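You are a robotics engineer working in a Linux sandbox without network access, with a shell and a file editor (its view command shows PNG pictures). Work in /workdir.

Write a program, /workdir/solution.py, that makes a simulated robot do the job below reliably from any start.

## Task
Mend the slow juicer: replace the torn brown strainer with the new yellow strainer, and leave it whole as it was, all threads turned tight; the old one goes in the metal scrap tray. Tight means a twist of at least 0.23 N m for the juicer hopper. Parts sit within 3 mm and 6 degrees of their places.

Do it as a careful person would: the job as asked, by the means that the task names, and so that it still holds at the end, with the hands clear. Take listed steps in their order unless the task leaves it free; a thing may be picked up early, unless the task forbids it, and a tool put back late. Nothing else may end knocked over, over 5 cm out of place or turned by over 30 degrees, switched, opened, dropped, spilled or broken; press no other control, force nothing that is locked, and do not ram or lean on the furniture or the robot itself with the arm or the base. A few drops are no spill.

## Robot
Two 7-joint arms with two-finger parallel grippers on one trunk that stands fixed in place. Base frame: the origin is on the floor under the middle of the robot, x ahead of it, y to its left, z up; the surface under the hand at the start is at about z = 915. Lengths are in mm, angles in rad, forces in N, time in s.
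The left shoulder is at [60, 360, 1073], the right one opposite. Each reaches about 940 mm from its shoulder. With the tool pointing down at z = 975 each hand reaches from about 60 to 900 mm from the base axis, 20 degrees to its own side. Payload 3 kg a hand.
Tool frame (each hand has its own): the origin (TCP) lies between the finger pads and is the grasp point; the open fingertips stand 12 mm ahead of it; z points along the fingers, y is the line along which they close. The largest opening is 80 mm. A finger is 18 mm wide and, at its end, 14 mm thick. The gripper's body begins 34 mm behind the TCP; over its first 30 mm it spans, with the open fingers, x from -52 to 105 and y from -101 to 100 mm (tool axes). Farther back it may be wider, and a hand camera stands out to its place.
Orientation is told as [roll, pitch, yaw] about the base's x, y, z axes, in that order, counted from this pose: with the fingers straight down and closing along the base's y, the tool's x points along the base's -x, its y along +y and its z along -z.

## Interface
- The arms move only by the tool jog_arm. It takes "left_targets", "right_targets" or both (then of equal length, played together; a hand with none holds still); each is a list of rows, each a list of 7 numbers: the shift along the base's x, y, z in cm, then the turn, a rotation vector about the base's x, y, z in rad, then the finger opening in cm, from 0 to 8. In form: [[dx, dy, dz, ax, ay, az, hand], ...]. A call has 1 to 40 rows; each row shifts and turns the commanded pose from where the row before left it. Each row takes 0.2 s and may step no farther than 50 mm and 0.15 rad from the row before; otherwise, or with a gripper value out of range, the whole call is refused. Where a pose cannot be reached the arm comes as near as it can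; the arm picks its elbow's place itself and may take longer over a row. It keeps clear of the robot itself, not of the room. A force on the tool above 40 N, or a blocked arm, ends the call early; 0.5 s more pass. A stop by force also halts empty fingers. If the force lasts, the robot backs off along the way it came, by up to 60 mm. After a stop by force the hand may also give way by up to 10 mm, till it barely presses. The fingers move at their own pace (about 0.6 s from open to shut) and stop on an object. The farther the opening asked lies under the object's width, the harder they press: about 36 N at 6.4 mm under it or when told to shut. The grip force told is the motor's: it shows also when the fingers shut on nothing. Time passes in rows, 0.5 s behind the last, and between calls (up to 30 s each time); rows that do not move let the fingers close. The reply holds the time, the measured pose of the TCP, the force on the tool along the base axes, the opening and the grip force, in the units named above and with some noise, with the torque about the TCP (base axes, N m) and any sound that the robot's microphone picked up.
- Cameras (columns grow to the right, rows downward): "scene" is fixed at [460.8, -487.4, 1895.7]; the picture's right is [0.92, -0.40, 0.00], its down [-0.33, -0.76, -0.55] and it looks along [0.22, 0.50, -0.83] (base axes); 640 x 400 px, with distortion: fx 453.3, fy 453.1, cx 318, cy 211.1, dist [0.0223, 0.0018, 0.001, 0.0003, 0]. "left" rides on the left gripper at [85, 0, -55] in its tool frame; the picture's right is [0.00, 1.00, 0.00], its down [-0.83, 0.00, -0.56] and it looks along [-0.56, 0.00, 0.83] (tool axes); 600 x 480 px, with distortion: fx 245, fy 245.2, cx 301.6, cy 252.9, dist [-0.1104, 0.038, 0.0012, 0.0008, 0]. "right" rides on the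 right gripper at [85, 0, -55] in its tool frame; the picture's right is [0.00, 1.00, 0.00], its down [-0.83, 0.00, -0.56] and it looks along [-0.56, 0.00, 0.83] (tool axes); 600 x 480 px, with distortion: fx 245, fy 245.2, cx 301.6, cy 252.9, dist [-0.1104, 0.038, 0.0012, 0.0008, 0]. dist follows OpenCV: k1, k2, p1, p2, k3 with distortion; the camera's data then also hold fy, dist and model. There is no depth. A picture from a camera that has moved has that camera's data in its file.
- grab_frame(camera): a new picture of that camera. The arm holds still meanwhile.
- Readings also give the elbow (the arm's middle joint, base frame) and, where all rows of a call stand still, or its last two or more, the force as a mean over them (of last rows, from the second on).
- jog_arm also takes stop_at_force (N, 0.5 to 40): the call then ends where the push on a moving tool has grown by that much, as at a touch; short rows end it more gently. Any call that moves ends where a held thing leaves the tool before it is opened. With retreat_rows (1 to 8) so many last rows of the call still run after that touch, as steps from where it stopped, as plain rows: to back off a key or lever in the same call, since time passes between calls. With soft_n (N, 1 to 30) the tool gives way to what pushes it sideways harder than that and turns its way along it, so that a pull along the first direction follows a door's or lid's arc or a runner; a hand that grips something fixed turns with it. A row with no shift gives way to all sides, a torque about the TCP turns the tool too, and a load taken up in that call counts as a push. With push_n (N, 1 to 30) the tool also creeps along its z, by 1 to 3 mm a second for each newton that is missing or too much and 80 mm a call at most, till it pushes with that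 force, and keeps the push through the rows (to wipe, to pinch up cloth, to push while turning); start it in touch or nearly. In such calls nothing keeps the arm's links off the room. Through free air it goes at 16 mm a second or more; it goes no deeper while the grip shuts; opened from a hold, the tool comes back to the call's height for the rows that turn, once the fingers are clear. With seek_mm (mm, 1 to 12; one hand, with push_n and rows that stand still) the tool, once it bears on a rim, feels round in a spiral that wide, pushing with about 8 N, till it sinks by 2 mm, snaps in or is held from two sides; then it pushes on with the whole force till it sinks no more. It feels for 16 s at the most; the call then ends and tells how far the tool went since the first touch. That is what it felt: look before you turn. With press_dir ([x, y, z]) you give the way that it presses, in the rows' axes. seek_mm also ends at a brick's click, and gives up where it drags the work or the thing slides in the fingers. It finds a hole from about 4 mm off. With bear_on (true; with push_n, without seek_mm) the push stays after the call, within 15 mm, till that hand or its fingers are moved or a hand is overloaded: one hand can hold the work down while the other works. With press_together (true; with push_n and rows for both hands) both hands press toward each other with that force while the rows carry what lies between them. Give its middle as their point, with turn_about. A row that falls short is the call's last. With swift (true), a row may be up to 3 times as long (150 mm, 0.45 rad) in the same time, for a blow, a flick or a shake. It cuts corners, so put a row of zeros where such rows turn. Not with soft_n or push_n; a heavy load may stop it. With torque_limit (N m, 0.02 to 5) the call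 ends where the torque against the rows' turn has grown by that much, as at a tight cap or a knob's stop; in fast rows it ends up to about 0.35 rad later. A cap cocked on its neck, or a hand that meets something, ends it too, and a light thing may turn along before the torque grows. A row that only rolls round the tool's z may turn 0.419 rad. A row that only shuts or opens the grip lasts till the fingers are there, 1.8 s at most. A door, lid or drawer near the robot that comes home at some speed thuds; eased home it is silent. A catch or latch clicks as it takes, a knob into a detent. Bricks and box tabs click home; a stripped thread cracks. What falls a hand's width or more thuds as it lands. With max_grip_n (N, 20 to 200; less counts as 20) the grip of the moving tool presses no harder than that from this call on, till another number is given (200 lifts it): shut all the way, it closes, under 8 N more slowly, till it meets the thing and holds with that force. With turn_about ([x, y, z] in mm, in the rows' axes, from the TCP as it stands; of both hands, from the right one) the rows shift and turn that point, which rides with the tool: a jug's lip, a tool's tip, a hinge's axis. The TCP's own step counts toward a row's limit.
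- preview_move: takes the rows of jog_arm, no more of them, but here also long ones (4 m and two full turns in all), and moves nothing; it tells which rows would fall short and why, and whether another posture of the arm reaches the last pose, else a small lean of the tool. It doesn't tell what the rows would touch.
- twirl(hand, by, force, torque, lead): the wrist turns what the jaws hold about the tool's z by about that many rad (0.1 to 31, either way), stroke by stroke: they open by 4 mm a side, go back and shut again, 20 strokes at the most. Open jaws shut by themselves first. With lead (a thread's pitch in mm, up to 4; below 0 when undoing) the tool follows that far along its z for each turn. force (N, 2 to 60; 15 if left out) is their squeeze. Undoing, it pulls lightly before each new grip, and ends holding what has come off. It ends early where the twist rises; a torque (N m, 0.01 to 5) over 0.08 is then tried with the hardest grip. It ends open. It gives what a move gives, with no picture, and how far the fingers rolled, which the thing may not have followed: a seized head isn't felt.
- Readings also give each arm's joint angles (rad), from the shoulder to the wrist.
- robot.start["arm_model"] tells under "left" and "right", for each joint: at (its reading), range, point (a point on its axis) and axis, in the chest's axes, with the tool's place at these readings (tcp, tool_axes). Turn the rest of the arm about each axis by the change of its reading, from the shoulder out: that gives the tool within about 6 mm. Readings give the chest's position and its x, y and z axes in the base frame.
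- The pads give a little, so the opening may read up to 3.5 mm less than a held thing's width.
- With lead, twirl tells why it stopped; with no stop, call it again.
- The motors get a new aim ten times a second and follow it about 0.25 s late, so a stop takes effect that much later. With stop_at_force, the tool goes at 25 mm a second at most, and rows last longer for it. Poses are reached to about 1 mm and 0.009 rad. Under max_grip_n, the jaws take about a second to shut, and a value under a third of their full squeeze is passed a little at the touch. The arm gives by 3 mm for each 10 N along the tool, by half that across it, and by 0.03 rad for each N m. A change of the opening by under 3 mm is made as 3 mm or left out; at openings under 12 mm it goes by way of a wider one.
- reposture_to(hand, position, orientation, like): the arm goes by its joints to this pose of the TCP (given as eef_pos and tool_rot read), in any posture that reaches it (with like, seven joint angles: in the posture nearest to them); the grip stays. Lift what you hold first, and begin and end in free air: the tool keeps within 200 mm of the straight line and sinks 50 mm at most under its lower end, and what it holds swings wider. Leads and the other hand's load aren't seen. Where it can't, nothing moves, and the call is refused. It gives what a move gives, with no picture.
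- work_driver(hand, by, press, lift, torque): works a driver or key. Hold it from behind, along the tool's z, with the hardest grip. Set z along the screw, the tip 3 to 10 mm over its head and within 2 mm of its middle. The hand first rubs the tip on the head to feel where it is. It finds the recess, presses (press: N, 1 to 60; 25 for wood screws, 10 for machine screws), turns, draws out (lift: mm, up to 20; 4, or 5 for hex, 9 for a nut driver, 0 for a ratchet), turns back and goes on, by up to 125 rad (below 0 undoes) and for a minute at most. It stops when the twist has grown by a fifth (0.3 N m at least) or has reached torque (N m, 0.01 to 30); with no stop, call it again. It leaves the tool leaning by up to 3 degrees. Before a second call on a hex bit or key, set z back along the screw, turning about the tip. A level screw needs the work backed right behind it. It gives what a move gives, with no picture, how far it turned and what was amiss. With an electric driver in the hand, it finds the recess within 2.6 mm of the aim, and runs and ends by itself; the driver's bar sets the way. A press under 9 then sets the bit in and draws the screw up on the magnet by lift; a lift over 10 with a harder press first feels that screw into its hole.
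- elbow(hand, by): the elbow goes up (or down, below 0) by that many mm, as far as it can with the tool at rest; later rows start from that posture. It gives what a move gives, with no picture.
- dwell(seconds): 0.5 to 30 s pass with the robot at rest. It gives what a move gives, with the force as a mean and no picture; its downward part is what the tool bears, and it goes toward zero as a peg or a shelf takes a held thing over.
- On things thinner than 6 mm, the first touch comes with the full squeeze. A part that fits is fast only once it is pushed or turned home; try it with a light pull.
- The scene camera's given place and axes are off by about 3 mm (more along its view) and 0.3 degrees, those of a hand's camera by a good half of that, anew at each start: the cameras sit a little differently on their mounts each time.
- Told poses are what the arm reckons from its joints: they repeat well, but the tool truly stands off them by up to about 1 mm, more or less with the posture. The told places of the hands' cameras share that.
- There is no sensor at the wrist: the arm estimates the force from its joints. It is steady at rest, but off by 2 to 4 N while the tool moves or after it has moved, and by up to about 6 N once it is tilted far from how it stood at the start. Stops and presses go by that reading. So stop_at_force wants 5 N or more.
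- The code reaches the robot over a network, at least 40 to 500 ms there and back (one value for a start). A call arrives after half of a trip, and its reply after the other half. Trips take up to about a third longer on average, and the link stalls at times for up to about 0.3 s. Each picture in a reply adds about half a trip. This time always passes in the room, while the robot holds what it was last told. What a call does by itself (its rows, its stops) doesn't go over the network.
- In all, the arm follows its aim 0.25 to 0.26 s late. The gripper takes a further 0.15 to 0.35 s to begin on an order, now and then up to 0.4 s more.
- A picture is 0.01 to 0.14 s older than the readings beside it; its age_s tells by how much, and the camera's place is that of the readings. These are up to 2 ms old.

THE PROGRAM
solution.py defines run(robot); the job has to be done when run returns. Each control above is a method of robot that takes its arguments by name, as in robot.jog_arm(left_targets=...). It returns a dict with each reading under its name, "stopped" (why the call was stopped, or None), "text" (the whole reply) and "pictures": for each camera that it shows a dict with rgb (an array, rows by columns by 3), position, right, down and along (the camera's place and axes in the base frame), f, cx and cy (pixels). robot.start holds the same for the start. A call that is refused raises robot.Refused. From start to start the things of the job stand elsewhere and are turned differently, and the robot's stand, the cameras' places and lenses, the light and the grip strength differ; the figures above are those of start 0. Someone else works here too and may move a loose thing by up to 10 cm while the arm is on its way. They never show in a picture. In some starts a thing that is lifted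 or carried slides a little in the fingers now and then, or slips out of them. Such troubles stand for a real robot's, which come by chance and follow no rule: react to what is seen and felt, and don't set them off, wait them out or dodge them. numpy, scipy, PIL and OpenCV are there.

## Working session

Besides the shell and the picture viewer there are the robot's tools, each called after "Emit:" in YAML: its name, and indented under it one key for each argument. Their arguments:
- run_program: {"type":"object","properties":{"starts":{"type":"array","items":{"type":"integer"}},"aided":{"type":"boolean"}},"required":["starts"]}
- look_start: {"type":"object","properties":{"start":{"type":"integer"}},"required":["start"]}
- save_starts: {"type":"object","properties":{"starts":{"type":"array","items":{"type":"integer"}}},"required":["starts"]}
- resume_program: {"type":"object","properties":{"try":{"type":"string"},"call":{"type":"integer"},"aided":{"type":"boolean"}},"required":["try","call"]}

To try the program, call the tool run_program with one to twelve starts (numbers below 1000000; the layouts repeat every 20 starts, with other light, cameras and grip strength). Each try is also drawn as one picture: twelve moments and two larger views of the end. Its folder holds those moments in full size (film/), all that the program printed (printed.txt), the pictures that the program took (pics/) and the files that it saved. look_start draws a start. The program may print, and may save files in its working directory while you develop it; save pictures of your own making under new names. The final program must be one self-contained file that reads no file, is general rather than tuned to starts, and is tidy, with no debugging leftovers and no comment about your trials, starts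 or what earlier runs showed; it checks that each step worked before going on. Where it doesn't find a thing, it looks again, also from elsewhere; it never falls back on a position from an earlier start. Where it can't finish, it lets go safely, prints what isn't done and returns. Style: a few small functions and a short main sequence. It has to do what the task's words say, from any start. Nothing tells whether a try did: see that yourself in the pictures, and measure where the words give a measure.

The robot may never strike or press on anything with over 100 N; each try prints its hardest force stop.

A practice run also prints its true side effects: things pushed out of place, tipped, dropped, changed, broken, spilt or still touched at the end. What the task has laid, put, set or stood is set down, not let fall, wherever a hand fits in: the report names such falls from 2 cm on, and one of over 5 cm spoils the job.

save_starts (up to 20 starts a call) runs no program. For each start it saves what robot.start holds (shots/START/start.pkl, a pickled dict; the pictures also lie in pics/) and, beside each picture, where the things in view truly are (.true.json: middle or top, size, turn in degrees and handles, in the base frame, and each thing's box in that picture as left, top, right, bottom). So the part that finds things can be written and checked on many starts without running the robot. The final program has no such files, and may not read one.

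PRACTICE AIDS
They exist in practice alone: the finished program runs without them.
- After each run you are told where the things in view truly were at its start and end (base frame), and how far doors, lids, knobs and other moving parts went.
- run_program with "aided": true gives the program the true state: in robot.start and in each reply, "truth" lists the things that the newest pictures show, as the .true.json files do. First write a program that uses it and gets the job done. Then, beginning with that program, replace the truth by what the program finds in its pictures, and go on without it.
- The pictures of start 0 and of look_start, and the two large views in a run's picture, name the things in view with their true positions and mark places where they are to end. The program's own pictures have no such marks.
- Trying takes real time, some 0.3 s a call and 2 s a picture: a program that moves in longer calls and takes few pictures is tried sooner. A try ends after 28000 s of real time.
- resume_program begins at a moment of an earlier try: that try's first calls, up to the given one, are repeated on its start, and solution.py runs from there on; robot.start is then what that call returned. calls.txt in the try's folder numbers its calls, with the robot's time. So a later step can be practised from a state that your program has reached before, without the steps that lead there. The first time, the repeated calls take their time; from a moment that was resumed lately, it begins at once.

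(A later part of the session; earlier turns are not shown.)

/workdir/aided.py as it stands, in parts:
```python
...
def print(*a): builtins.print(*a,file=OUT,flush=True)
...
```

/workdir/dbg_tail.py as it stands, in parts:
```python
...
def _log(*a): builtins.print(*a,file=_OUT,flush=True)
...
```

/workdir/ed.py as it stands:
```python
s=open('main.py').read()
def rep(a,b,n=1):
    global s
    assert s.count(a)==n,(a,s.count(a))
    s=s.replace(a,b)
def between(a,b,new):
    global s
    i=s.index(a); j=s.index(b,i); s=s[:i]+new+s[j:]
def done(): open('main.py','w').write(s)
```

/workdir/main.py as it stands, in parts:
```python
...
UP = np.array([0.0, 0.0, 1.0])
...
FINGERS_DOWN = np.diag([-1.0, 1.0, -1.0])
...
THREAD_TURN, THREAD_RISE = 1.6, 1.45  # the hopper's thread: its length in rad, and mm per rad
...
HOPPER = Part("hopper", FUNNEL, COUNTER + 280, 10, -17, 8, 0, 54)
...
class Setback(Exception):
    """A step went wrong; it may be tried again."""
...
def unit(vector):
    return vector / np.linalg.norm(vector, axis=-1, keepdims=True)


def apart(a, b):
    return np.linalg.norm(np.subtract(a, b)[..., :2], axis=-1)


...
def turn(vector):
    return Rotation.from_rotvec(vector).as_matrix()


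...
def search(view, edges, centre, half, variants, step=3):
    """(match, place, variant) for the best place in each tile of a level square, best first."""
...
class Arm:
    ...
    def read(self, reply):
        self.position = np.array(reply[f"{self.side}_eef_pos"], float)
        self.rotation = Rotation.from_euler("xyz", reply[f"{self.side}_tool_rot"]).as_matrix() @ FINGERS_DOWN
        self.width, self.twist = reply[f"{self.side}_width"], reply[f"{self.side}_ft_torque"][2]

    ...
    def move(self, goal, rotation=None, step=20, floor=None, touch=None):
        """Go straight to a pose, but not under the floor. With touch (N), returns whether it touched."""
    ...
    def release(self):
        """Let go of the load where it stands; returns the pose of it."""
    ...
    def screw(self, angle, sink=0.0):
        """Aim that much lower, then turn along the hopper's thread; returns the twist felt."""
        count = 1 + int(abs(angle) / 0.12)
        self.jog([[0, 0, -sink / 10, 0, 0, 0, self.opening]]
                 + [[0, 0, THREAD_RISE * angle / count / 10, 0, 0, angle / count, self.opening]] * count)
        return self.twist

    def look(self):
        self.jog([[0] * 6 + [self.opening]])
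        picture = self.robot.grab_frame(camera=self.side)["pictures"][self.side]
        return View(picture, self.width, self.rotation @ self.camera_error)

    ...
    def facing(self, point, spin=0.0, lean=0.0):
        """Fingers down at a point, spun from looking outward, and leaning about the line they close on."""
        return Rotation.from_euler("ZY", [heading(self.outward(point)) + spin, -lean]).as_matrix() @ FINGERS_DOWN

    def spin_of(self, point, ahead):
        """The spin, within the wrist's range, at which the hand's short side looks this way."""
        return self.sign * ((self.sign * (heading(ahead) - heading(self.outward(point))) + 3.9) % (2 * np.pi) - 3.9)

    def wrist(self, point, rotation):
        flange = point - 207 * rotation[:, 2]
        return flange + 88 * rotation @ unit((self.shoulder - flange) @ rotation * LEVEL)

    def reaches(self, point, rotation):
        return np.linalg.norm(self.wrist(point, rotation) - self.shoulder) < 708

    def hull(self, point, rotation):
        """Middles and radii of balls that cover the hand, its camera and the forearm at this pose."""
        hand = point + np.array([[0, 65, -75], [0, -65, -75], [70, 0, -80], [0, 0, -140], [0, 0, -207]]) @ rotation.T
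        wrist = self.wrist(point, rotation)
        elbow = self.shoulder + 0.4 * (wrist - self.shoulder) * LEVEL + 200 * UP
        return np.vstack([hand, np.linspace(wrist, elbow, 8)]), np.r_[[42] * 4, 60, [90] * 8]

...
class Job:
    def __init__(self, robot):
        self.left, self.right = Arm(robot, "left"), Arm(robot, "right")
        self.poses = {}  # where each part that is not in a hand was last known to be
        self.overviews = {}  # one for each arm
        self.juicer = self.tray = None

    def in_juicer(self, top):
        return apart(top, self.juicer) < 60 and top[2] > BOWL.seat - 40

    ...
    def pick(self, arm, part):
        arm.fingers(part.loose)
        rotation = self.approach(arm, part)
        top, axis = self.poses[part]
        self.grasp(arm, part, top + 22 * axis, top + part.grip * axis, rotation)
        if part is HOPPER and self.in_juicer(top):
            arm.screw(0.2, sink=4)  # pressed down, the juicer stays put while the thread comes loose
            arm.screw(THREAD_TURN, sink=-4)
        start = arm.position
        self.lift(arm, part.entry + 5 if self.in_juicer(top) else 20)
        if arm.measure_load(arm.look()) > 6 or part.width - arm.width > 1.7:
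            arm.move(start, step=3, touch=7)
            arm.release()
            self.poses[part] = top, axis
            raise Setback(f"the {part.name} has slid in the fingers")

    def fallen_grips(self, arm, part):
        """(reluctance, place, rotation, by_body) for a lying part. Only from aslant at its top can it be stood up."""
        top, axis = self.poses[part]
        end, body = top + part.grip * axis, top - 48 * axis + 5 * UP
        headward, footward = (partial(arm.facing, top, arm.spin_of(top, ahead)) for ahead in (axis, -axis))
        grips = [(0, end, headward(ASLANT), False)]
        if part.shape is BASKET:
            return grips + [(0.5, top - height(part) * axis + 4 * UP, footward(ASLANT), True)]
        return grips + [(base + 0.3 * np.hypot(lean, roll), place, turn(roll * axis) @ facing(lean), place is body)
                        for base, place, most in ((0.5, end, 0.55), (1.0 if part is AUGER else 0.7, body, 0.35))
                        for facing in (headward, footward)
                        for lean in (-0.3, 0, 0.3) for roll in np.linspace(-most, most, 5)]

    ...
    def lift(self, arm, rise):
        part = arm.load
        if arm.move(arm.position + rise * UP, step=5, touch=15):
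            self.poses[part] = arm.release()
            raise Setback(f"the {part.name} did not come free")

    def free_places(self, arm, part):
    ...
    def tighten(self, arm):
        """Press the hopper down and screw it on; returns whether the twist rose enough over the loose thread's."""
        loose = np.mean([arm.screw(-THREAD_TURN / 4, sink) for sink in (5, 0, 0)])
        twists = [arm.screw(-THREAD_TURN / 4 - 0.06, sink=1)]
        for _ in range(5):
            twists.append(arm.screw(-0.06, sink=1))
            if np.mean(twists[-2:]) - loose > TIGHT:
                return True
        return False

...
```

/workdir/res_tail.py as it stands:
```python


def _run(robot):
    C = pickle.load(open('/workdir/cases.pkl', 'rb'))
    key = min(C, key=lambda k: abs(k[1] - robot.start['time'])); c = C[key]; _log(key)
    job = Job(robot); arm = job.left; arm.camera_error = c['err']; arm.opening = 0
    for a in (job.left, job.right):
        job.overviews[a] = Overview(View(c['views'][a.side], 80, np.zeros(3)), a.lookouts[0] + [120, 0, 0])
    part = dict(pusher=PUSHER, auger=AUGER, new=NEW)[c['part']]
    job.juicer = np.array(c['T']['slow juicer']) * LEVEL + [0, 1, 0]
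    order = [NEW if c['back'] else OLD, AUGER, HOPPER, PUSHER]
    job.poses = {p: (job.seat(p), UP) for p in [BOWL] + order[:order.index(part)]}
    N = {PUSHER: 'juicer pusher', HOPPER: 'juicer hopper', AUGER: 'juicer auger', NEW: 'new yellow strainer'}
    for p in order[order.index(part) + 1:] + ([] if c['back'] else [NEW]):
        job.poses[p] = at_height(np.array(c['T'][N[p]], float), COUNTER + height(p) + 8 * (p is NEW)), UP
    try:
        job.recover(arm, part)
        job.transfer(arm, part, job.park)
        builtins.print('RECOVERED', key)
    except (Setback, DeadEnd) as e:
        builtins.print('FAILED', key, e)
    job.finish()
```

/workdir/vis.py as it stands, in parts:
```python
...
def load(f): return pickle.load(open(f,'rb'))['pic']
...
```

View /workdir/runs/082_start128/film.png

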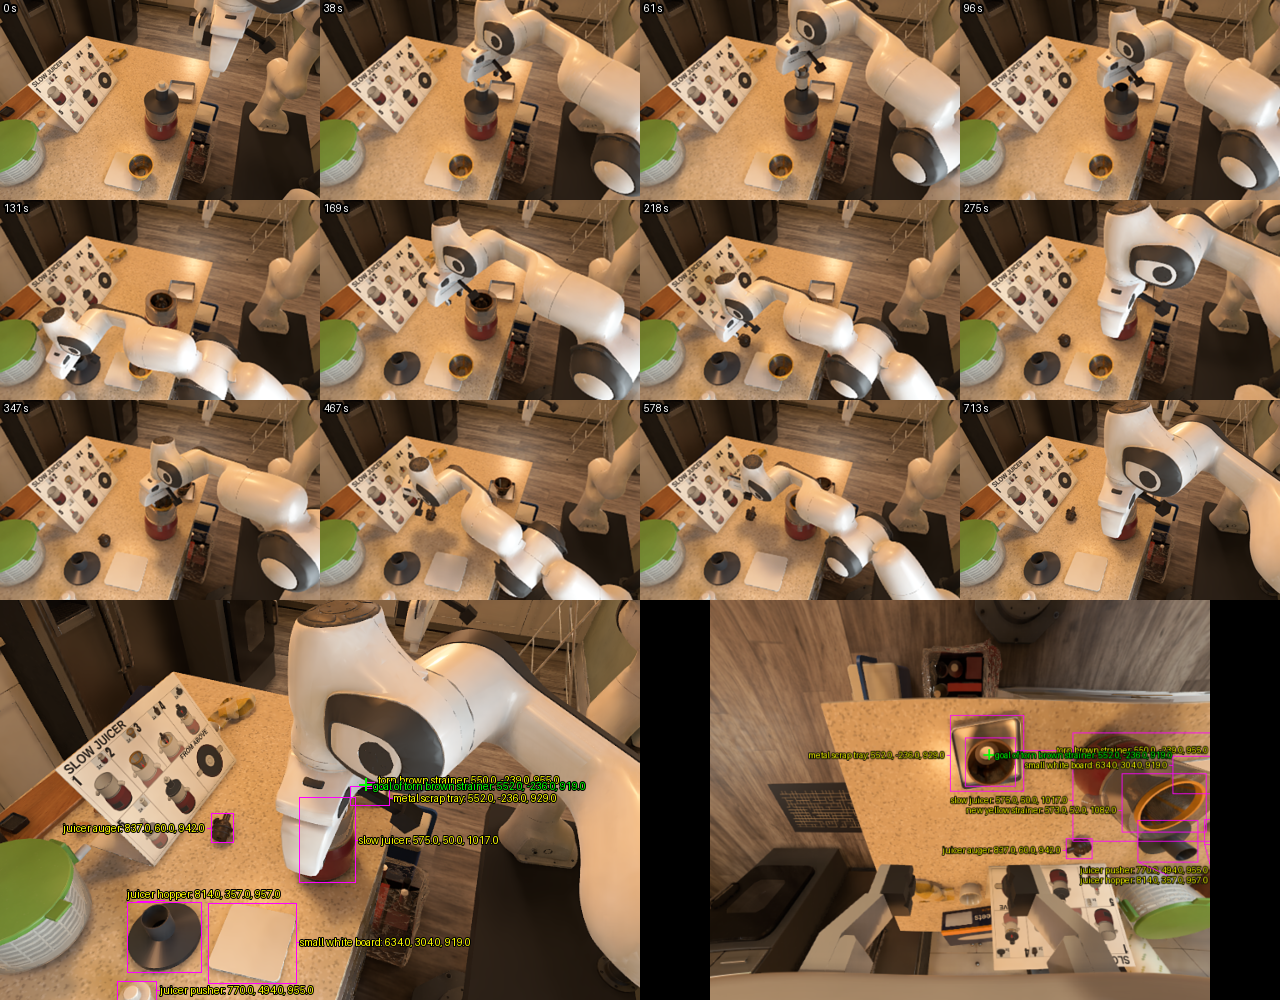

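```bash
cd /workdir && cat mkcases.py; sed -n 186,214p runs/082_start128/calls.txt | tr '\n' ';'; python3 -c "
import pickle
C=pickle.load(open('cases.pkl','rb'))
k=list(C)[-1]; print(k,{a:(b if a!='views' else '..') for a,b in C[k].items()})
print(sorted(k[1] for k in C))"
```

```text
import pickle,glob,json,cv2,numpy as np,t10
from main import *
C=[('022_start53','pusher',32,0),('026_start0','auger',167,1),('026_start1','auger',156,1),('026_start12','pusher',212,1),('026_start2','auger',165,1),
('026_start3','new',126,1),('026_start4','pusher',210,1),('026_start5','pusher',227,1),('026_start8','new',131,1),('027_start11','auger',159,1),('027_start14','auger',89,0),
('027_start15','pusher',215,1),('027_start2','pusher',32,0),('027_start9','auger',163,1),('028_start18','pusher',33,0),('028_start19','auger',162,1),('028_start22','auger',165,1),
('028_start9','auger',161,1),('029_start11','auger',166,1),('029_start28','pusher',212,1),('040_start110','auger',162,1),('040_start118','pusher',225,1),('040_start113','pusher',33,0)]
K={'040_start110':{'slow juicer':[616,63.5,0],'juicer pusher':[747,541,0],'juicer hopper':[798,229,0]},'040_start118':{'slow juicer':[543.5,109,0]},'040_start113':{'slow juicer':[574,84,0],'new yellow strainer':[539,371,960]}}
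out={}
for run,part,call,back in C:
    t=float([l.split() for l in open(f'runs/{run}/calls.txt')][call-1][1]); views={}
    if run in K:
        T=K[run]; err=np.zeros(3)
        for side in ('right','left'):
            f=sorted(x for x in glob.glob(f'runs/{run}/pics/*_{side}.json') if '000_' not in x)[0]
            j=json.load(open(f)); j['rgb']=cv2.imread(f[:-4]+'png')[...,::-1].copy(); views[side]=j
    else:
        P=t10.pics('runs/'+run); T={}
        for e in P:
            if e['call']<=call:
                T.update({k:x['centre'] for k,x in e['T'].items() if 'centre' in x})
                if e['p'][1]>0 and e['err'].any() and abs(e['width']-63)>4 and 'err0' not in views: views['err0']=e['err']
        err=views.pop('err0')
        for side,sg in (('right',-1),('left',1)): views[side]={k:v for k,v in next(e for e in P if e['p'][1]*sg>0)['pic'].items() if k!='png'}
    out[run,t]=dict(part=part,back=back,T=T,err=err,views=views)
    print(run,call,t,err.round(1),end='; ')
pickle.dump(out,open('cases.pkl','wb'))
186 378.0 s jog_arm;187 378.4 s grab_frame;188 380.7 s jog_arm;189 382.4 s jog_arm;190 383.5 s jog_arm;191 388.4 s jog_arm;192 389.4 s jog_arm;193 389.8 s grab_frame;194 394.8 s jog_arm;195 395.8 s jog_arm;196 396.2 s grab_frame;197 397.5 s jog_arm;198 397.9 s grab_frame;199 400.4 s jog_arm;200 401.6 s jog_arm;201 401.9 s grab_frame;202 405.4 s jog_arm;203 406.5 s jog_arm;204 406.9 s grab_frame;205 416.4 s jog_arm;206 420.1 s jog_arm;207 423.7 s jog_arm;208 425.0 s jog_arm;209 426.5 s jog_arm;210 427.6 s jog_arm;211 428.8 s jog_arm;212 435.1 s jog_arm;213 436.1 s jog_arm;214 436.5 s grab_frame;('040_start113', 62.9) {'part': 'pusher', 'back': 0, 'T': {'slow juicer': [574, 84, 0], 'new yellow strainer': [539, 371, 960]}, 'err': array([0., 0., 0.]), 'views':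 '..'}
[56.7, 57.0, 62.9, 63.9, 193.8, 237.4, 254.6, 270.2, 281.1, 281.5, 282.9, 290.0, 291.7, 292.1, 295.2, 311.0, 312.9, 355.3, 378.9, 383.2, 392.6, 399.6, 407.5]
```

```bash
cd /workdir && cat > add.py <<'EOF'
import pickle,glob,json,cv2,numpy as np,sys
run,part,call,back,T=sys.argv[1],sys.argv[2],int(sys.argv[3]),int(sys.argv[4]),eval(sys.argv[5])
C=pickle.load(open('cases.pkl','rb'))
t=float([l.split() for l in open(f'runs/{run}/calls.txt')][call-1][1]); views={}
for side in ('right','left'):
    f=sorted(x for x in glob.glob(f'runs/{run}/pics/*_{side}.json') if '000_' not in x)[0]
    j=json.load(open(f)); j['rgb']=cv2.imread(f[:-4]+'png')[...,::-1].copy(); views[side]=j
C[run,t]=dict(part=part,back=back,T=T,err=np.zeros(3),views=views); print(t,min(abs(k[1]-t) for k in C if k[0]!=run))
pickle.dump(C,open('cases.pkl','wb'))
EOF
python3 add.py 082_start128 auger 188 1 "{'slow juicer':[574,51,0],'juicer pusher':[770,494,0],'juicer hopper':[814,357,0]}"
cat > e.py <<'EOF'
exec(open('ed.py').read())
rep('''        self.juicer = self.tray = None
''','''        self.juicer = self.tray = None
        self.screwed_on = True  # the hopper; turning it back once it is loose would drag the juicer round
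''')
rep('''        if part is HOPPER and self.in_juicer(top):
            arm.screw(0.2, sink=4)  # pressed down, the juicer stays put while the thread comes loose
            arm.screw(THREAD_TURN, sink=-4)
''','''        if part is HOPPER and self.screwed_on:
            arm.screw(0.2, sink=4)  # pressed down, the juicer stays put while the thread comes loose
            arm.screw(THREAD_TURN, sink=-4)
            self.screwed_on = False
''')
done()
EOF
python3 e.py; cat main.py dbg_tail.py res_tail.py > solution.py
```

```text
380.7 1.8000000000000114
```

Emit:
resume_program:
  try: "082_start128"
  call: 188
  aided: true

```text
start 128: the program ran to its end; ended at 707 s after 149 calls; force stops 0; side effects: none; picture: runs/084_start128/film.png
truly, at the start (base frame, mm): slow juicer middle [575.0, 50.0, 1017.0], turned -74.0 degrees; new yellow strainer middle [570.0, 296.0, 960.0], turned 123.0 degrees; juicer pusher middle [574.0, 51.0, 1180.0], turned -74.0 degrees; juicer hopper middle [574.0, 51.0, 1152.0], turned -74.0 degrees; torn brown strainer middle [574.0, 51.0, 1082.0], turned -74.0 degrees; scrap tray top [552.0, -236.0, 919.0], turned -80.0 degrees; metal scrap tray middle [552.0, -236.0, 929.0], turned -80.0 degrees
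truly, at the end (base frame, mm): slow juicer middle [575.0, 50.0, 1017.0], turned -74.0 degrees; new yellow strainer middle [574.0, 51.0, 1082.0], turned 99.0 degrees; juicer auger middle [837.0, 60.0, 942.0], turned 5.0 degrees; juicer pusher middle [770.0, 494.0, 955.0], turned -32.0 degrees; juicer hopper middle [814.0, 357.0, 957.0], turned -43.0 degrees; torn brown strainer middle [550.0, -239.0, 955.0], turned -99.0 degrees; scrap tray top [552.0, -236.0, 919.0], turned -80.0 degrees; metal scrap tray middle [552.0, -236.0, 929.0], turned -80.0 degrees; small white board middle [634.0, 304.0, 919.0], turned -82.0 degrees
truly, parts that move: hand coffee mill crank turns from 0 (shut) to 360 (open) degrees: 0 at the start, 0 to 0 on the way, 0 at the end; salad spinner lid turns from 0 (shut) to 100 (open) degrees: -0 at the start, -0 to -0 on the way, -0 at the end; salad spinner basket turns from 0 (shut) to 90 (open) degrees: 0 at the start, 0 to 0 on the way, 0 at the end; hand coffee mill grounds drawer slides from 0 (shut) to 75 (open) mm: 0 at the start, 0 to 0 on the way, 0 at the end; salad spinner crank turns from 0 (shut) to 360 (open) degrees: -0 at the start, -0 to -0 on the way, -0 at the end
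setback: something is in the left hand's way
setback: the fingers met something on their way to the auger
setback: the fingers met something on their way to the auger
setback: something is in the left hand's way
setback: something is in the left hand's way
setback: something is in the left hand's way
FAILED ('082_start128', 380.7) the hand has no room at the auger
```

```bash
cd /workdir && cut -c1-210 runs/084_start128/out.txt | sed -n 1,75p; cat > un_tail.py <<'EOF'

def _run(robot):
    job = Job(robot); arm = job.left; arm.opening = 0
    def say(): 
        arm.look(); _log('TRUTH', {k:(v['centre'],v.get('yaw')) for k,v in _TR.items() if 'juicer' in k})
    say()
    arm.move(arm.position + 15 * UP, step=5, touch=15); say()
EOF
cat main.py dbg_tail.py un_tail.py > solution.py
```

```text
('082_start128', 380.7)
> recover left auger
  1 l2 t=382.6 p=[783.7, 219.1, 1114.5] r=[-0.002, 0.003, -0.192] F=[-0.8, 0.5, -0.5] Tz=-0.15 w=44.7 e=[ 318  320 1269]  
  2 l1 t=383.7 p=[783.7, 219.1, 1114.6] r=[-0.002, 0.003, -0.192] F=[-0.8, 0.5, -0.5] Tz=-0.15 w=44.7 e=[ 318  320 1269]  
> find left auger
  3 l20 t=388.6 p=[479.5, 299.5, 1330.1] r=[0.0, 0.0, 0.0] F=[-0.4, 0.5, 1.2] Tz=0.06 w=44.7 e=[  27  353 1398]  
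  4 l1 t=389.7 p=[479.6, 299.3, 1330.4] r=[0.002, 0.0, 0.0] F=[-0.4, 0.2, 1.4] Tz=-0.03 w=44.7 e=[  28  353 1398]  
  PIC 0
  CHANGES [[585.0, 299.0], [518.0, 187.0], [732.0, 526.0], [826.0, 73.0]]
  6 l18 t=394.9 p=[724.0, 110.5, 1176.2] r=[-0.007, 0.001, -0.356] F=[-1.2, -0.4, 1.2] Tz=-0.05 w=44.7 e=[ 289  290 1295]  
  7 l1 t=395.9 p=[724.4, 109.8, 1175.4] r=[-0.007, 0.0, -0.356] F=[-0.6, -0.4, 0.7] Tz=-0.04 w=44.7 e=[ 290  290 1294]  
  PIC 1
  9 l1 t=397.6 p=[724.4, 109.8, 1175.4] r=[-0.007, 0.0, -0.356] F=[-0.6, -0.5, 0.7] Tz=-0.04 w=44.7 e=[ 290  290 1294]  
  PIC 2
  11 l7 t=400.6 p=[756.1, 218.0, 1095.0] r=[0.0, -0.005, -0.206] F=[-1.4, 0.8, 1.5] Tz=-0.09 w=44.7 e=[ 287  328 1306]  
  12 l1 t=401.6 p=[756.2, 218.3, 1095.1] r=[0.002, -0.005, -0.206] F=[-1.3, 1.0, 0.9] Tz=0.01 w=44.7 e=[ 287  328 1306]  
  PIC 3
  14 l12 t=405.5 p=[678.0, 9.4, 1175.3] r=[0.004, 0.004, -0.513] F=[-0.7, 0.3, -1.3] Tz=-0.07 w=44.7 e=[ 278  256 1292]  
  15 l1 t=406.5 p=[677.9, 9.5, 1175.2] r=[0.002, 0.004, -0.513] F=[-0.8, 0.1, -1.3] Tz=-0.07 w=44.7 e=[ 278  256 1292]  
  PIC 4
  FIT SCREW 0.39 0.39 0.53 0.36 [839.9  26.2 948. ] [  8.1 -55.4] err [-2.2  1.  -1.7] - 0.40 0.46
> pick_fallen left auger
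  17 l2 t=415.5 p=[677.9, 9.5, 1175.2] r=[0.002, 0.004, -0.513] F=[-0.8, 0.2, -1.2] Tz=-0.06 w=44.7 e=[ 278  256 1292]  
> grasp left auger [831.   38.4 970.6] [839.   32.  946.7]
  18 l13 t=418.9 p=[831.3, 38.1, 1059.5] r=[0.283, -0.295, -1.452] F=[-2.7, 1.9, 0.6] Tz=0.08 w=44.7 e=[ 337  288 1230]  
  19 l5 t=422.6 p=[833.2, 38.0, 1007.6] r=[0.297, -0.309, -1.448] F=[-1.9, 0.6, 0.2] Tz=0.08 w=44.7 e=[ 342  291 1222] STOP in row 4 (left hand): the arm was blocked (forearm on something outside); the commande
  20 l2 t=424.1 p=[833.2, 37.7, 1037.3] r=[0.297, -0.309, -1.448] F=[-1.6, -0.6, -0.9] Tz=0.03 w=44.7 e=[ 339  290 1228]  ['hardest press of base, trunk or arm so far: 44 N']
SETBACK grasp something is in the left hand's way
> recover left auger
  21 l2 t=425.6 p=[833.0, 37.6, 1037.2] r=[0.297, -0.309, -1.448] F=[-1.8, -0.7, -0.7] Tz=0.06 w=49.5 e=[ 339  290 1228]  ['hardest press of base, trunk or arm so far: 44 N']
  22 l1 t=426.7 p=[833.0, 37.6, 1037.1] r=[0.297, -0.309, -1.448] F=[-1.7, -0.7, -0.7] Tz=0.05 w=49.5 e=[ 339  290 1228]  ['hardest press of base, trunk or arm so far: 44 N']
> find left auger
  23 l2 t=428.0 p=[833.1, 37.7, 1057.6] r=[0.297, -0.309, -1.448] F=[-1.8, 1.5, 0.8] Tz=-0.07 w=49.5 e=[ 337  289 1231]  ['hardest press of base, trunk or arm so far: 44 N']
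  24 l26 t=434.0 p=[479.8, 300.4, 1330.9] r=[-0.004, 0.005, -0.003] F=[0.9, 0.6, 0.0] Tz=-0.05 w=49.5 e=[  27  340 1397]  ['hardest press of base, trunk or arm so far: 44 N']
  25 l1 t=435.1 p=[479.7, 300.1, 1331.0] r=[-0.004, 0.007, -0.005] F=[1.2, 0.2, 0.0] Tz=-0.09 w=49.5 e=[  28  340 1397]  ['hardest press of base, trunk or arm so far: 44 N']
  PIC 5
  CHANGES [[584.0, 299.0], [518.0, 188.0], [825.0, 73.0]]
  27 l18 t=440.2 p=[724.1, 112.3, 1174.1] r=[0.005, -0.003, -0.356] F=[-1.7, 0.9, 0.2] Tz=-0.06 w=49.5 e=[ 290  298 1296]  ['hardest press of base, trunk or arm so far: 44 N']
  28 l1 t=441.3 p=[724.1, 111.9, 1173.4] r=[0.005, -0.003, -0.356] F=[-1.6, 0.9, -0.3] Tz=0.01 w=49.5 e=[ 290  298 1296]  ['hardest press of base, trunk or arm so far: 44 N']
  PIC 6
  30 l1 t=442.9 p=[724.1, 111.9, 1173.5] r=[0.005, -0.003, -0.356] F=[-1.5, 0.8, -0.3] Tz=0.0 w=49.5 e=[ 290  298 1296]  ['hardest press of base, trunk or arm so far: 44 N']
  PIC 7
  32 l7 t=445.8 p=[756.1, 217.6, 1095.6] r=[-0.003, 0.002, -0.204] F=[0.1, -1.5, 1.3] Tz=-0.02 w=49.5 e=[ 291  337 1303]  ['hardest press of base, trunk or arm so far: 44 N']
  33 l1 t=446.9 p=[756.1, 217.4, 1095.5] r=[-0.002, 0.002, -0.204] F=[0.2, -1.7, 1.2] Tz=-0.04 w=49.5 e=[ 291  337 1303]  ['hardest press of base, trunk or arm so far: 44 N']
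  PIC 8
  35 l12 t=450.8 p=[676.5, 10.2, 1175.8] r=[0.0, -0.003, -0.508] F=[-0.8, 0.4, -0.9] Tz=-0.09 w=49.5 e=[ 279  264 1296]  ['hardest press of base, trunk or arm so far: 44 N']
  36 l1 t=451.9 p=[676.6, 10.2, 1175.3] r=[0.0, -0.003, -0.508] F=[-0.8, 0.2, -0.7] Tz=0.0 w=49.5 e=[ 279  264 1295]  ['hardest press of base, trunk or arm so far: 44 N']
  PIC 9
  FIT SCREW 0.39 0.40 0.53 0.36 [840.1  26.  947.7] [  8.  -55.3] err [-1.9  0.8 -2.2] - 0.40 0.46
> pick_fallen left auger
  38 l2 t=461.0 p=[676.6, 10.2, 1175.3] r=[0.0, -0.003, -0.508] F=[-0.8, 0.3, -0.7] Tz=0.01 w=72.6 e=[ 279  264 1295]  ['hardest press of base, trunk or arm so far: 44 N']
> grasp left auger [824.9  83.  979.8] [833.4  72.4 942.2]
  39 l19 t=465.7 p=[824.6, 81.9, 1062.9] r=[-0.18, 0.304, 1.7] F=[-1.2, 0.2, 0.9] Tz=-0.04 w=72.6 e=[ 327  285 1246]  ['hardest press of base, trunk or arm so far: 44 N']
  40 l5 t=469.9 p=[824.7, 83.9, 980.7] r=[-0.18, 0.295, 1.698] F=[-1.6, 0.9, 1.7] Tz=0.16 w=72.6 e=[ 335  283 1231]  ['hardest press of base, trunk or arm so far: 44 N']
  41 l1 t=470.9 p=[825.5, 82.9, 980.0] r=[-0.18, 0.295, 1.698] F=[-1.5, 1.7, 1.6] Tz=0.06 w=72.6 e=[ 335  282 1230]  ['hardest press of base, trunk or arm so far: 44 N']
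  42 l1 t=472.0 p=[825.5, 82.9, 980.2] r=[-0.18, 0.295, 1.698] F=[-1.5, 1.6, 1.7] Tz=0.06 w=72.6 e=[ 335  282 1230]  ['hardest press of base, trunk or arm so far: 44 N']
  43 l1 t=473.1 p=[824.2, 82.5, 980.1] r=[-0.18, 0.295, 1.698] F=[-1.3, 1.7, 1.7] Tz=0.0 w=72.6 e=[ 335  282 1232]  ['hardest press of base, trunk or arm so far: 44 N']
  44 l1 t=474.1 p=[825.4, 82.9, 979.8] r=[-0.18, 0.295, 1.698] F=[-1.6, 1.8, 1.2] Tz=-0.02 w=72.6 e=[ 336  282 1230]  ['hardest press of base, trunk or arm so far: 44 N']
  45 l10 t=476.7 p=[834.7, 77.8, 965.5] r=[-0.196, 0.305, 1.7] F=[-1.8, 1.9, 2.0] Tz=-0.08 w=72.6 e=[ 342  279 1215] STOP in row 9 (left hand): the arm was blocked (forearm on something outside); the commanded 
SETBACK grasp the fingers met something on their way to the auger
> recover left auger
  46 l2 t=478.4 p=[834.7, 77.7, 965.5] r=[-0.196, 0.305, 1.7] F=[-1.7, 1.9, 1.9] Tz=-0.08 w=77.7 e=[ 342  279 1215]  ['hardest press of base, trunk or arm so far: 44 N']
  47 l2 t=479.7 p=[834.6, 77.0, 991.7] r=[-0.196, 0.305, 1.7] F=[-1.3, 1.7, 0.4] Tz=-0.1 w=77.7 e=[ 339  279 1223]  ['hardest press of base, trunk or arm so far: 44 N']
> find left auger
  48 l4 t=481.3 p=[835.0, 76.9, 1055.2] r=[-0.196, 0.305, 1.7] F=[-1.9, 0.9, 0.2] Tz=-0.08 w=77.7 e=[ 334  279 1232]  ['hardest press of base, trunk or arm so far: 44 N']
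  49 l26 t=487.4 p=[478.5, 301.4, 1329.6] r=[-0.002, -0.002, 0.001] F=[0.3, 0.6, -0.4] Tz=-0.05 w=77.7 e=[  25  354 1398]  ['hardest press of base, trunk or arm so far: 44 N']
  50 l1 t=488.5 p=[478.3, 301.2, 1330.8] r=[-0.001, -0.002, -0.005] F=[-0.2, 1.0, 0.0] Tz=-0.05 w=77.7 e=[  26  354 1398]  ['hardest press of base, trunk or arm so far: 44 N']
  PIC 10
  CHANGES [[518.0, 188.0], [585.0, 299.0], [736.0, 528.0], [825.0, 72.0]]
  52 l18 t=493.6 p=[725.2, 110.6, 1174.3] r=[-0.002, 0.003, -0.356] F=[-1.5, 0.2, 0.8] Tz=0.04 w=77.7 e=[ 290  289 1293]  ['hardest press of base, trunk or arm so far: 44 N']
  53 l1 t=494.7 p=[725.1, 110.6, 1173.4] r=[-0.002, 0.003, -0.354] F=[-1.3, -0.1, 0.7] Tz=-0.05 w=77.7 e=[ 290  289 1294]  ['hardest press of base, trunk or arm so far: 44 N']
  PIC 11
  55 l1 t=496.4 p=[725.1, 110.6, 1173.4] r=[-0.002, 0.003, -0.354] F=[-1.3, -0.1, 0.7] Tz=-0.05 w=77.7 e=[ 290  289 1294]  ['hardest press of base, trunk or arm so far: 44 N']
  PIC 12
  57 l7 t=499.3 p=[755.8, 216.9, 1096.5] r=[0.002, 0.004, -0.201] F=[0.5, -0.3, 1.0] Tz=-0.06 w=77.7 e=[ 288  327 1304]  ['hardest press of base, trunk or arm so far: 44 N']
```

Emit:
resume_program:
  try: "082_start129"
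  call: 75
  aided: true

```text
start 129: the program ran to its end; ended at 154 s after 5 calls; force stops 0; side effects: juicer hopper is still touched; picture: runs/085_start129/film.png
truly, at the start (base frame, mm): slow juicer middle [636.0, 50.0, 1017.0], turned -94.0 degrees; new yellow strainer middle [533.0, 268.0, 957.0], turned 161.0 degrees; juicer pusher middle [636.0, 51.0, 1180.0], turned -94.0 degrees; juicer hopper middle [636.0, 51.0, 1152.0], turned -94.0 degrees; torn brown strainer middle [636.0, 51.0, 1082.0], turned -94.0 degrees; scrap tray top [595.0, -249.0, 919.0], turned -98.0 degrees; small white board middle [613.0, 320.0, 919.0], turned -75.0 degrees
truly, at the end (base frame, mm): slow juicer middle [636.0, 50.0, 1017.0], turned -94.0 degrees; new yellow strainer middle [533.0, 268.0, 957.0], turned 161.0 degrees; juicer pusher middle [781.0, 510.0, 955.0], turned -53.0 degrees; juicer hopper middle [637.0, 52.0, 1169.0], turned 10.0 degrees; torn brown strainer middle [637.0, 52.0, 1082.0], turned -94.0 degrees; scrap tray top [595.0, -249.0, 919.0], turned -98.0 degrees; small white board middle [613.0, 320.0, 919.0], turned -75.0 degrees; metal scrap tray middle [595.0, -249.0, 929.0], turned -98.0 degrees; leaflet middle [1044.0, 32.0, 1048.0], turned -89.0 degrees
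```

Emit:
resume_program:
  try: "082_start129"
  call: 45
  aided: true

```text
start 129: the program ran to its end; ended at 99 s after 5 calls; force stops 0; side effects: juicer hopper is still touched; picture: runs/086_start129/film.png
truly, at the start (base frame, mm): slow juicer middle [636.0, 50.0, 1017.0], turned -94.0 degrees; new yellow strainer middle [533.0, 268.0, 957.0], turned 161.0 degrees; juicer pusher middle [636.0, 51.0, 1180.0], turned -94.0 degrees; juicer hopper middle [636.0, 51.0, 1152.0], turned -94.0 degrees; torn brown strainer middle [636.0, 51.0, 1082.0], turned -94.0 degrees; scrap tray top [595.0, -249.0, 919.0], turned -98.0 degrees; small white board middle [613.0, 320.0, 919.0], turned -75.0 degrees
truly, at the end (base frame, mm): slow juicer middle [636.0, 50.0, 1017.0], turned -94.0 degrees; new yellow strainer middle [533.0, 268.0, 957.0], turned 161.0 degrees; juicer pusher middle [781.0, 510.0, 955.0], turned -53.0 degrees; juicer hopper middle [636.0, 52.0, 1152.0], turned -94.0 degrees; torn brown strainer middle [636.0, 52.0, 1082.0], turned -94.0 degrees; scrap tray top [595.0, -249.0, 919.0], turned -98.0 degrees; small white board middle [613.0, 320.0, 919.0], turned -75.0 degrees; metal scrap tray middle [595.0, -249.0, 929.0], turned -98.0 degrees; leaflet middle [1044.0, 32.0, 1048.0], turned -89.0 degrees
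truly, parts that move: hand coffee mill crank turns from 0 (shut) to 360 (open) degrees: 0 at the start, 0 to 0 on the way, 0 at the end; salad spinner lid turns from 0 (shut) to 100 (open) degrees: -0 at the start, -0 to -0 on the way, -0 at the end; salad spinner basket turns from 0 (shut) to 90 (open) degrees: 0 at the start, 0 to 0 on the way, 0 at the end; hand coffee mill grounds drawer slides from 0 (shut) to 75 (open) mm: 0 at the start, 0 to 0 on the way, 0 at the end
```

```bash
cd /workdir && cp main_v7.py solution.py; cut -c1-260 runs/085_*/out.txt runs/086_*/out.txt
```

```text
  1 l1 t=151.1 p=[636.1, 50.8, 1180.1] r=[-0.002, -0.001, -0.494] F=[0.2, -3.7, 0.2] Tz=0.11 w=54.0 e=[ 221  292 1349]  
  PIC 0
TRUTH {'slow juicer': ([636.0, 50.0, 1017.0], -94.0), 'juicer pusher': ([781.0, 510.0, 955.0], -53.0), 'juicer hopper': ([636.0, 52.0, 1155.0], 10.0)}
  3 l4 t=153.1 p=[636.5, 51.7, 1195.1] r=[-0.002, -0.001, -0.494] F=[-1.7, -0.2, -1.9] Tz=-0.02 w=54.0 e=[ 223  291 1347]  
  4 l1 t=154.0 p=[636.4, 51.8, 1194.9] r=[-0.002, -0.001, -0.494] F=[-1.7, -0.5, -1.7] Tz=-0.03 w=54.0 e=[ 223  291 1347]  
  PIC 1
TRUTH {'slow juicer': ([636.0, 50.0, 1017.0], -94.0), 'juicer pusher': ([781.0, 510.0, 955.0], -53.0), 'juicer hopper': ([637.0, 52.0, 1169.0], 10.0)}
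END
  1 l1 t=96.0 p=[636.5, 50.4, 1178.1] r=[-0.004, 0.0, -0.485] F=[0.6, -3.0, 1.1] Tz=0.1 w=53.8 e=[ 223  293 1348]  
  PIC 0
TRUTH {'slow juicer': ([636.0, 50.0, 1017.0], -94.0), 'juicer pusher': ([781.0, 510.0, 955.0], -53.0), 'juicer hopper': ([636.0, 52.0, 1152.0], -94.0)}
  3 l4 t=98.0 p=[636.5, 50.4, 1178.2] r=[-0.002, -0.001, -0.487] F=[-0.5, -2.1, 0.9] Tz=0.03 w=53.8 e=[ 223  293 1348] STOP in row 4 (left hand): the force on the tool changed by as much as was asked; the commanded pose now lies on the row's line 
  4 l1 t=98.9 p=[636.5, 50.4, 1178.2] r=[-0.002, -0.001, -0.487] F=[-0.5, -2.8, 0.9] Tz=0.0 w=53.8 e=[ 223  293 1348]  
  PIC 1
TRUTH {'slow juicer': ([636.0, 50.0, 1017.0], -94.0), 'juicer pusher': ([781.0, 510.0, 955.0], -53.0), 'juicer hopper': ([636.0, 52.0, 1152.0], -94.0)}
END
```

```bash
cd /workdir && cat > e.py <<'EOF'
exec(open('ed.py').read())
rep('''        self.screwed_on = True  # the hopper; turning it back once it is loose would drag the juicer round
''','''        self.screwed_on = True  # the hopper: turning it back once it is loose would drag the juicer round
''')
rep('''        if part is HOPPER and self.screwed_on:
''','''        if part is HOPPER and self.screwed_on and self.in_juicer(top):
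''')
rep('''            self.poses[part] = arm.release()
            raise Setback(f"the {part.name} did not come free")
''','''            self.screwed_on |= part is HOPPER
            self.poses[part] = arm.release()
            raise Setback(f"the {part.name} did not come free")
''')
rep('''        loose = np.mean([arm.screw(-THREAD_TURN / 4, sink) for sink in (5, 0, 0)])
''','''        self.screwed_on = True
        loose = np.mean([arm.screw(-THREAD_TURN / 4, sink) for sink in (5, 0, 0)])
''')
done()
EOF
python3 e.py; cp main.py solution.py; grep -E "STOP|> grasp" runs/084_start128/out.txt | cut -c1-200
cat > t28.py <<'EOF'
import re,glob,numpy as np
from main import *
class R: start={f'{s}_{k}':v for s in('left','right') for k,v in dict(eef_pos=[0,0,0],tool_rot=[0,0,0],width=0,ft_torque=[0,0,0]).items()}
job=Job(R); arm=job.left
def depth(p,rot,j,top):
    b,r=arm.hull(p,rot); d=r+np.minimum(69-apart(b,j),top-b[:,2]); return d.max(), d.argmax()
j=np.array([574,51,0.])
for l in open('runs/084_start128/out.txt'):
    if 'STOP' in l:
        p=np.array(eval(re.search(r'p=(\[.*?\])',l)[1])); rot=Rotation.from_euler('xyz',eval(re.search(r' r=(\[.*?\])',l)[1])).as_matrix()@FINGERS_DOWN
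        print(p,depth(p,rot,j,1120),arm.wrist(p,rot).round(),arm.hull(p,rot)[0][-1].round(),re.search(r'e=(\[.*?\])',l)[1])
top=np.array([840,26,948.]); axis=unit(np.array([0.14,-0.967,0.19]))
out=[]
for name,place in (('knob',top-6*axis),('body',top-48*axis+5*UP)):
  for sg in (1,-1):
    for lean in np.arange(-0.8,0.61,0.1):
      for roll in np.linspace(-.55,.55,9):
        rot=turn(roll*axis)@arm.facing(top,arm.spin_of(top,sg*axis),lean)
        if arm.reaches(place+20*UP,rot):
            corners=place+np.array([[x,y,-34] for x in(-30,30) for y in(-100,100)]+[[105,0,-40]])@rot.T
            out.append((depth(place,rot,j,1120)[0].round(),name,sg,round(lean,1),round(roll,2),round(corners[:,2].min()-915)))
for o in sorted(out)[:25]: print(o)
EOF
python3 t28.py
```

```text
> grasp left auger [831.   38.4 970.6] [839.   32.  946.7]
  19 l5 t=422.6 p=[833.2, 38.0, 1007.6] r=[0.297, -0.309, -1.448] F=[-1.9, 0.6, 0.2] Tz=0.08 w=44.7 e=[ 342  291 1222] STOP in row 4 (left hand): the arm was blocked (forearm on something outside); th
> grasp left auger [824.9  83.  979.8] [833.4  72.4 942.2]
  45 l10 t=476.7 p=[834.7, 77.8, 965.5] r=[-0.196, 0.305, 1.7] F=[-1.8, 1.9, 2.0] Tz=-0.08 w=72.6 e=[ 342  279 1215] STOP in row 9 (left hand): the arm was blocked (forearm on something outside); the 
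> grasp left auger [824.9  83.1 979.8] [833.4  72.5 942.2]
  68 l11 t=526.4 p=[829.3, 82.0, 976.6] r=[0.187, -0.306, -1.445] F=[-1.8, -0.1, 1.6] Tz=0.08 w=72.6 e=[ 349  314 1219] STOP in row 5 (left hand): the arm was blocked (forearm on something outside); t
> grasp left auger [831.   38.4 970.6] [839.   32.  946.7]
  88 l5 t=573.1 p=[833.1, 38.1, 999.9] r=[-0.295, 0.31, 1.688] F=[-1.8, 0.9, 1.1] Tz=0.0 w=44.7 e=[ 332  262 1226] STOP in row 5 (left hand): the arm was blocked (forearm on something outside); the co
> grasp left auger [820.3  70.  980. ] [833.4  72.4 942.3]
  109 l5 t=618.5 p=[821.4, 69.7, 1019.9] r=[0.348, -0.014, -1.351] F=[-0.6, 0.2, -0.7] Tz=0.0 w=72.6 e=[ 329  271 1236] STOP in row 4 (left hand): the arm was blocked (forearm on something outside); t
> grasp left auger [819.8  70.2 980.5] [832.9  72.6 942.8]
  130 l5 t=665.8 p=[821.9, 69.5, 1009.7] r=[-0.352, 0.031, 1.792] F=[-0.9, 0.9, 0.4] Tz=0.07 w=72.6 e=[ 298  198 1226] STOP in row 5 (left hand): the arm was blocked (forearm on something outside); th
[ 833.2   38.  1007.6] (np.float64(32.592286930286264), np.int64(6)) [ 689.  117. 1161.] [ 312.  263. 1273.] [ 342  291 1222]
[834.7  77.8 965.5] (np.float64(18.2640703656013), np.int64(7)) [ 706.  155. 1133.] [ 318.  278. 1273.] [ 342  279 1215]
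[829.3  82.  976.6] (np.float64(14.695657073601666), np.int64(7)) [ 702.  160. 1145.] [ 317.  280. 1273.] [ 349  314 1219]
[833.1  38.1 999.9] (np.float64(38.97863207401042), np.int64(6)) [ 690.  117. 1154.] [ 312.  263. 1273.] [ 332  262 1226]
[ 821.4   69.7 1019.9] (np.float64(20.545661201189432), np.int64(5)) [ 675.   92. 1189.] [ 306.  253. 1273.] [ 329  271 1236]
[ 821.9   69.5 1009.7] (np.float64(32.15131557754921), np.int64(5)) [ 675.   95. 1178.] [ 306.  254. 1273.] [ 298  198 1226]
(np.float64(-51.0), 'body', -1, np.float64(-0.8), np.float64(-0.14), 17)
(np.float64(-43.0), 'body', -1, np.float64(-0.7), np.float64(-0.14), 22)
(np.float64(-39.0), 'body', -1, np.float64(-0.8), np.float64(0.0), 31)
(np.float64(-31.0), 'body', -1, np.float64(-0.7), np.float64(0.0), 36)
(np.float64(-29.0), 'body', -1, np.float64(-0.8), np.float64(0.14), 17)
(np.float64(-22.0), 'body', -1, np.float64(-0.6), np.float64(0.0), 40)
(np.float64(-22.0), 'body', 1, np.float64(0.6), np.float64(0.0), 3)
(np.float64(-21.0), 'body', -1, np.float64(-0.7), np.float64(0.14), 22)
(np.float64(-16.0), 'body', -1, np.float64(-0.8), np.float64(0.28), 4)
(np.float64(-13.0), 'body', -1, np.float64(-0.5), np.float64(0.0), 44)
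(np.float64(-13.0), 'body', 1, np.float64(0.5), np.float64(0.0), 14)
(np.float64(-12.0), 'body', -1, np.float64(-0.6), np.float64(0.14), 26)
(np.float64(-12.0), 'body', 1, np.float64(0.6), np.float64(0.14), 3)
(np.float64(-10.0), 'knob', -1, np.float64(-0.8), np.float64(0.0), 34)
(np.float64(-8.0), 'body', -1, np.float64(-0.7), np.float64(0.28), 8)
(np.float64(-2.0), 'body', -1, np.float64(-0.8), np.float64(0.41), -9)
(np.float64(-2.0), 'body', -1, np.float64(-0.5), np.float64(0.14), 31)
(np.float64(-2.0), 'body', -1, np.float64(-0.4), np.float64(0.0), 48)
(np.float64(-2.0), 'body', 1, np.float64(0.4), np.float64(0.0), 25)
(np.float64(-2.0), 'body', 1, np.float64(0.5), np.float64(0.14), 14)
(np.float64(-2.0), 'knob', -1, np.float64(-0.7), np.float64(0.0), 39)
(np.float64(1.0), 'body', -1, np.float64(-0.6), np.float64(0.28), 13)
(np.float64(1.0), 'body', 1, np.float64(0.6), np.float64(0.28), 3)
(np.float64(2.0), 'knob', -1, np.float64(-0.8), np.float64(0.14), 20)
(np.float64(6.0), 'body', -1, np.float64(-0.7), np.float64(0.41), -5)
```

```bash
cd /workdir && cat > e.py <<'EOF'
exec(open('ed.py').read())
rep('''        return grips + [(base + 0.3 * np.hypot(lean, roll), place''','''        grips += [(1.2 + abs(roll), body, turn(roll * axis) @ footward(-0.65), True) for roll in (-0.14, 0, 0.14)]
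        return grips + [(base + 0.3 * np.hypot(lean, roll), place''')
done()
EOF
python3 e.py; awk 'length>120' main.py; cat main.py dbg_tail.py res_tail.py > solution.py
```

```text
(no output)
```

Emit:
resume_program:
  try: "082_start128"
  call: 188
  aided: true

```text
start 128: the program ran to its end; ended at 577 s after 83 calls; force stops 0; side effects: none; picture: runs/087_start128/film.png
truly, at the start (base frame, mm): slow juicer middle [575.0, 50.0, 1017.0], turned -74.0 degrees; new yellow strainer middle [570.0, 296.0, 960.0], turned 123.0 degrees; juicer pusher middle [574.0, 51.0, 1180.0], turned -74.0 degrees; juicer hopper middle [574.0, 51.0, 1152.0], turned -74.0 degrees; torn brown strainer middle [574.0, 51.0, 1082.0], turned -74.0 degrees; scrap tray top [552.0, -236.0, 919.0], turned -80.0 degrees; metal scrap tray middle [552.0, -236.0, 929.0], turned -80.0 degrees
truly, at the end (base frame, mm): slow juicer middle [575.0, 50.0, 1017.0], turned -74.0 degrees; new yellow strainer middle [574.0, 51.0, 1082.0], turned 99.0 degrees; juicer auger middle [786.0, 219.0, 951.0], turned 65.0 degrees; juicer pusher middle [770.0, 494.0, 955.0], turned -32.0 degrees; juicer hopper middle [814.0, 357.0, 957.0], turned -43.0 degrees; torn brown strainer middle [550.0, -239.0, 955.0], turned -99.0 degrees; scrap tray top [552.0, -236.0, 919.0], turned -80.0 degrees; metal scrap tray middle [552.0, -236.0, 929.0], turned -80.0 degrees; small white board middle [634.0, 304.0, 919.0], turned -82.0 degrees
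truly, parts that move: salad spinner crank turns from 0 (shut) to 360 (open) degrees: -0 at the start, -0 to -0 on the way, -0 at the end; salad spinner lid turns from 0 (shut) to 100 (open) degrees: -0 at the start, -0 to -0 on the way, -0 at the end; salad spinner basket turns from 0 (shut) to 90 (open) degrees: 0 at the start, 0 to 0 on the way, 0 at the end; hand coffee mill grounds drawer slides from 0 (shut) to 75 (open) mm: 0 at the start, 0 to 0 on the way, 0 at the end
RECOVERED ('082_start128', 380.7)
```

Emit:
resume_program:
  try: "028_start9"
  call: 161
  aided: true

```text
start 9: the program ran to its end; ended at 1336 s after 622 calls; force stops 3, the hardest at 40 N; side effects: none; picture: runs/088_start9/film.png
truly, at the start (base frame, mm): slow juicer middle [636.0, 50.0, 1017.0], turned -94.0 degrees; new yellow strainer middle [533.0, 268.0, 957.0], turned 161.0 degrees; juicer pusher middle [636.0, 51.0, 1180.0], turned -94.0 degrees; juicer hopper middle [636.0, 51.0, 1152.0], turned -94.0 degrees; torn brown strainer middle [636.0, 51.0, 1082.0], turned -94.0 degrees; scrap tray top [595.0, -249.0, 919.0], turned -98.0 degrees
truly, at the end (base frame, mm): slow juicer middle [636.0, 50.0, 1017.0], turned -94.0 degrees; new yellow strainer middle [637.0, 52.0, 1082.0], turned 168.0 degrees; juicer auger middle [605.0, 312.0, 960.0], turned -50.0 degrees; juicer pusher middle [749.0, 521.0, 955.0], turned -53.0 degrees; juicer hopper middle [797.0, 385.0, 957.0], turned -64.0 degrees; torn brown strainer middle [594.0, -249.0, 955.0], turned -118.0 degrees; scrap tray top [595.0, -249.0, 919.0], turned -98.0 degrees; metal scrap tray middle [595.0, -249.0, 929.0], turned -98.0 degrees; small white board middle [613.0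, 321.0, 919.0], turned -75.0 degrees
truly, parts that move: hand coffee mill crank turns from 0 (shut) to 360 (open) degrees: 0 at the start, 0 to 0 on the way, 0 at the end; salad spinner lid turns from 0 (shut) to 100 (open) degrees: -0 at the start, -0 to -0 on the way, -0 at the end; hand coffee mill grounds drawer slides from 0 (shut) to 75 (open) mm: 0 at the start, 0 to 0 on the way, 0 at the end; salad spinner basket turns from 0 (shut) to 90 (open) degrees: 0 at the start, 0 to 0 on the way, 0 at the end; salad spinner crank turns from 0 (shut) to 360 (open) degrees: -0 at the start, -0 to -0 on the way, -0 at the end
setback: the auger slipped out of the fingers
setback: the auger has slid in the fingers
setback: the auger is not where it was expected
setback: the auger has slid in the fingers
setback: the auger has slid in the fingers
setback: the auger has slid in the fingers
setback: the auger has slid in the fingers
setback: the auger has slid in the fingers
setback: the auger has slid in the fingers
setback: the auger has slid in the fingers
setback: the fingers missed the auger
setback: the auger slipped out of the fingers
RECOVERED ('028_start9', 311.0)
```

Emit:
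resume_program:
  try: "028_start18"
  call: 33
  aided: true

```text
start 18: the program ran to its end; ended at 861 s after 356 calls; force stops 0; side effects: none; picture: runs/089_start18/film.png
truly, at the start (base frame, mm): slow juicer middle [545.0, 109.0, 1017.0], turned -98.0 degrees; new yellow strainer middle [563.0, 317.0, 960.0], turned 59.0 degrees; juicer pusher middle [545.0, 110.0, 1180.0], turned -98.0 degrees; juicer hopper middle [545.0, 110.0, 1152.0], turned -98.0 degrees; torn brown strainer middle [545.0, 110.0, 1082.0], turned -98.0 degrees; scrap tray top [499.0, -181.0, 919.0], turned -87.0 degrees; metal scrap tray middle [499.0, -181.0, 929.0], turned -87.0 degrees; small white board middle [524.0, 351.0, 919.0], turned -66.0 degrees
truly, at the end (base frame, mm): slow juicer middle [540.0, 112.0, 1017.0], turned -90.0 degrees; new yellow strainer middle [561.0, 318.0, 960.0], turned 58.0 degrees; juicer auger middle [540.0, 113.0, 1092.0], turned -90.0 degrees; juicer pusher middle [633.0, 177.0, 941.0], turned -179.0 degrees; juicer hopper middle [540.0, 113.0, 1153.0], turned -90.0 degrees; torn brown strainer middle [540.0, 113.0, 1082.0], turned -90.0 degrees; scrap tray top [499.0, -181.0, 919.0], turned -87.0 degrees; small white board middle [524.0, 351.0, 919.0], turned -66.0 degrees; metal scrap tray middle [499.0, -181.0, 929.0], turned -87.0 degrees
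truly, parts that move: salad spinner lid turns from 0 (shut) to 100 (open) degrees: -0 at the start, -0 to -0 on the way, -0 at the end; salad spinner crank turns from 0 (shut) to 360 (open) degrees: -0 at the start, -0 to -0 on the way, -0 at the end; salad spinner basket turns from 0 (shut) to 90 (open) degrees: 0 at the start, 0 to 0 on the way, 0 at the end
setback: the fingers met something on their way to the pusher
setback: the fingers met something on their way to the pusher
setback: something is in the left hand's way
setback: something is in the left hand's way
setback: something is in the left hand's way
setback: something is in the left hand's way
setback: something is in the left hand's way
setback: something is in the left hand's way
setback: something is in the left hand's way
setback: something is in the left hand's way
setback: something is in the left hand's way
setback: something is in the left hand's way
setback: something is in the left hand's way
setback: something is in the left hand's way
setback: something is in the left hand's way
setback: something is in the left hand's way
FAILED ('028_start18', 56.7) something is in the left hand's way
```

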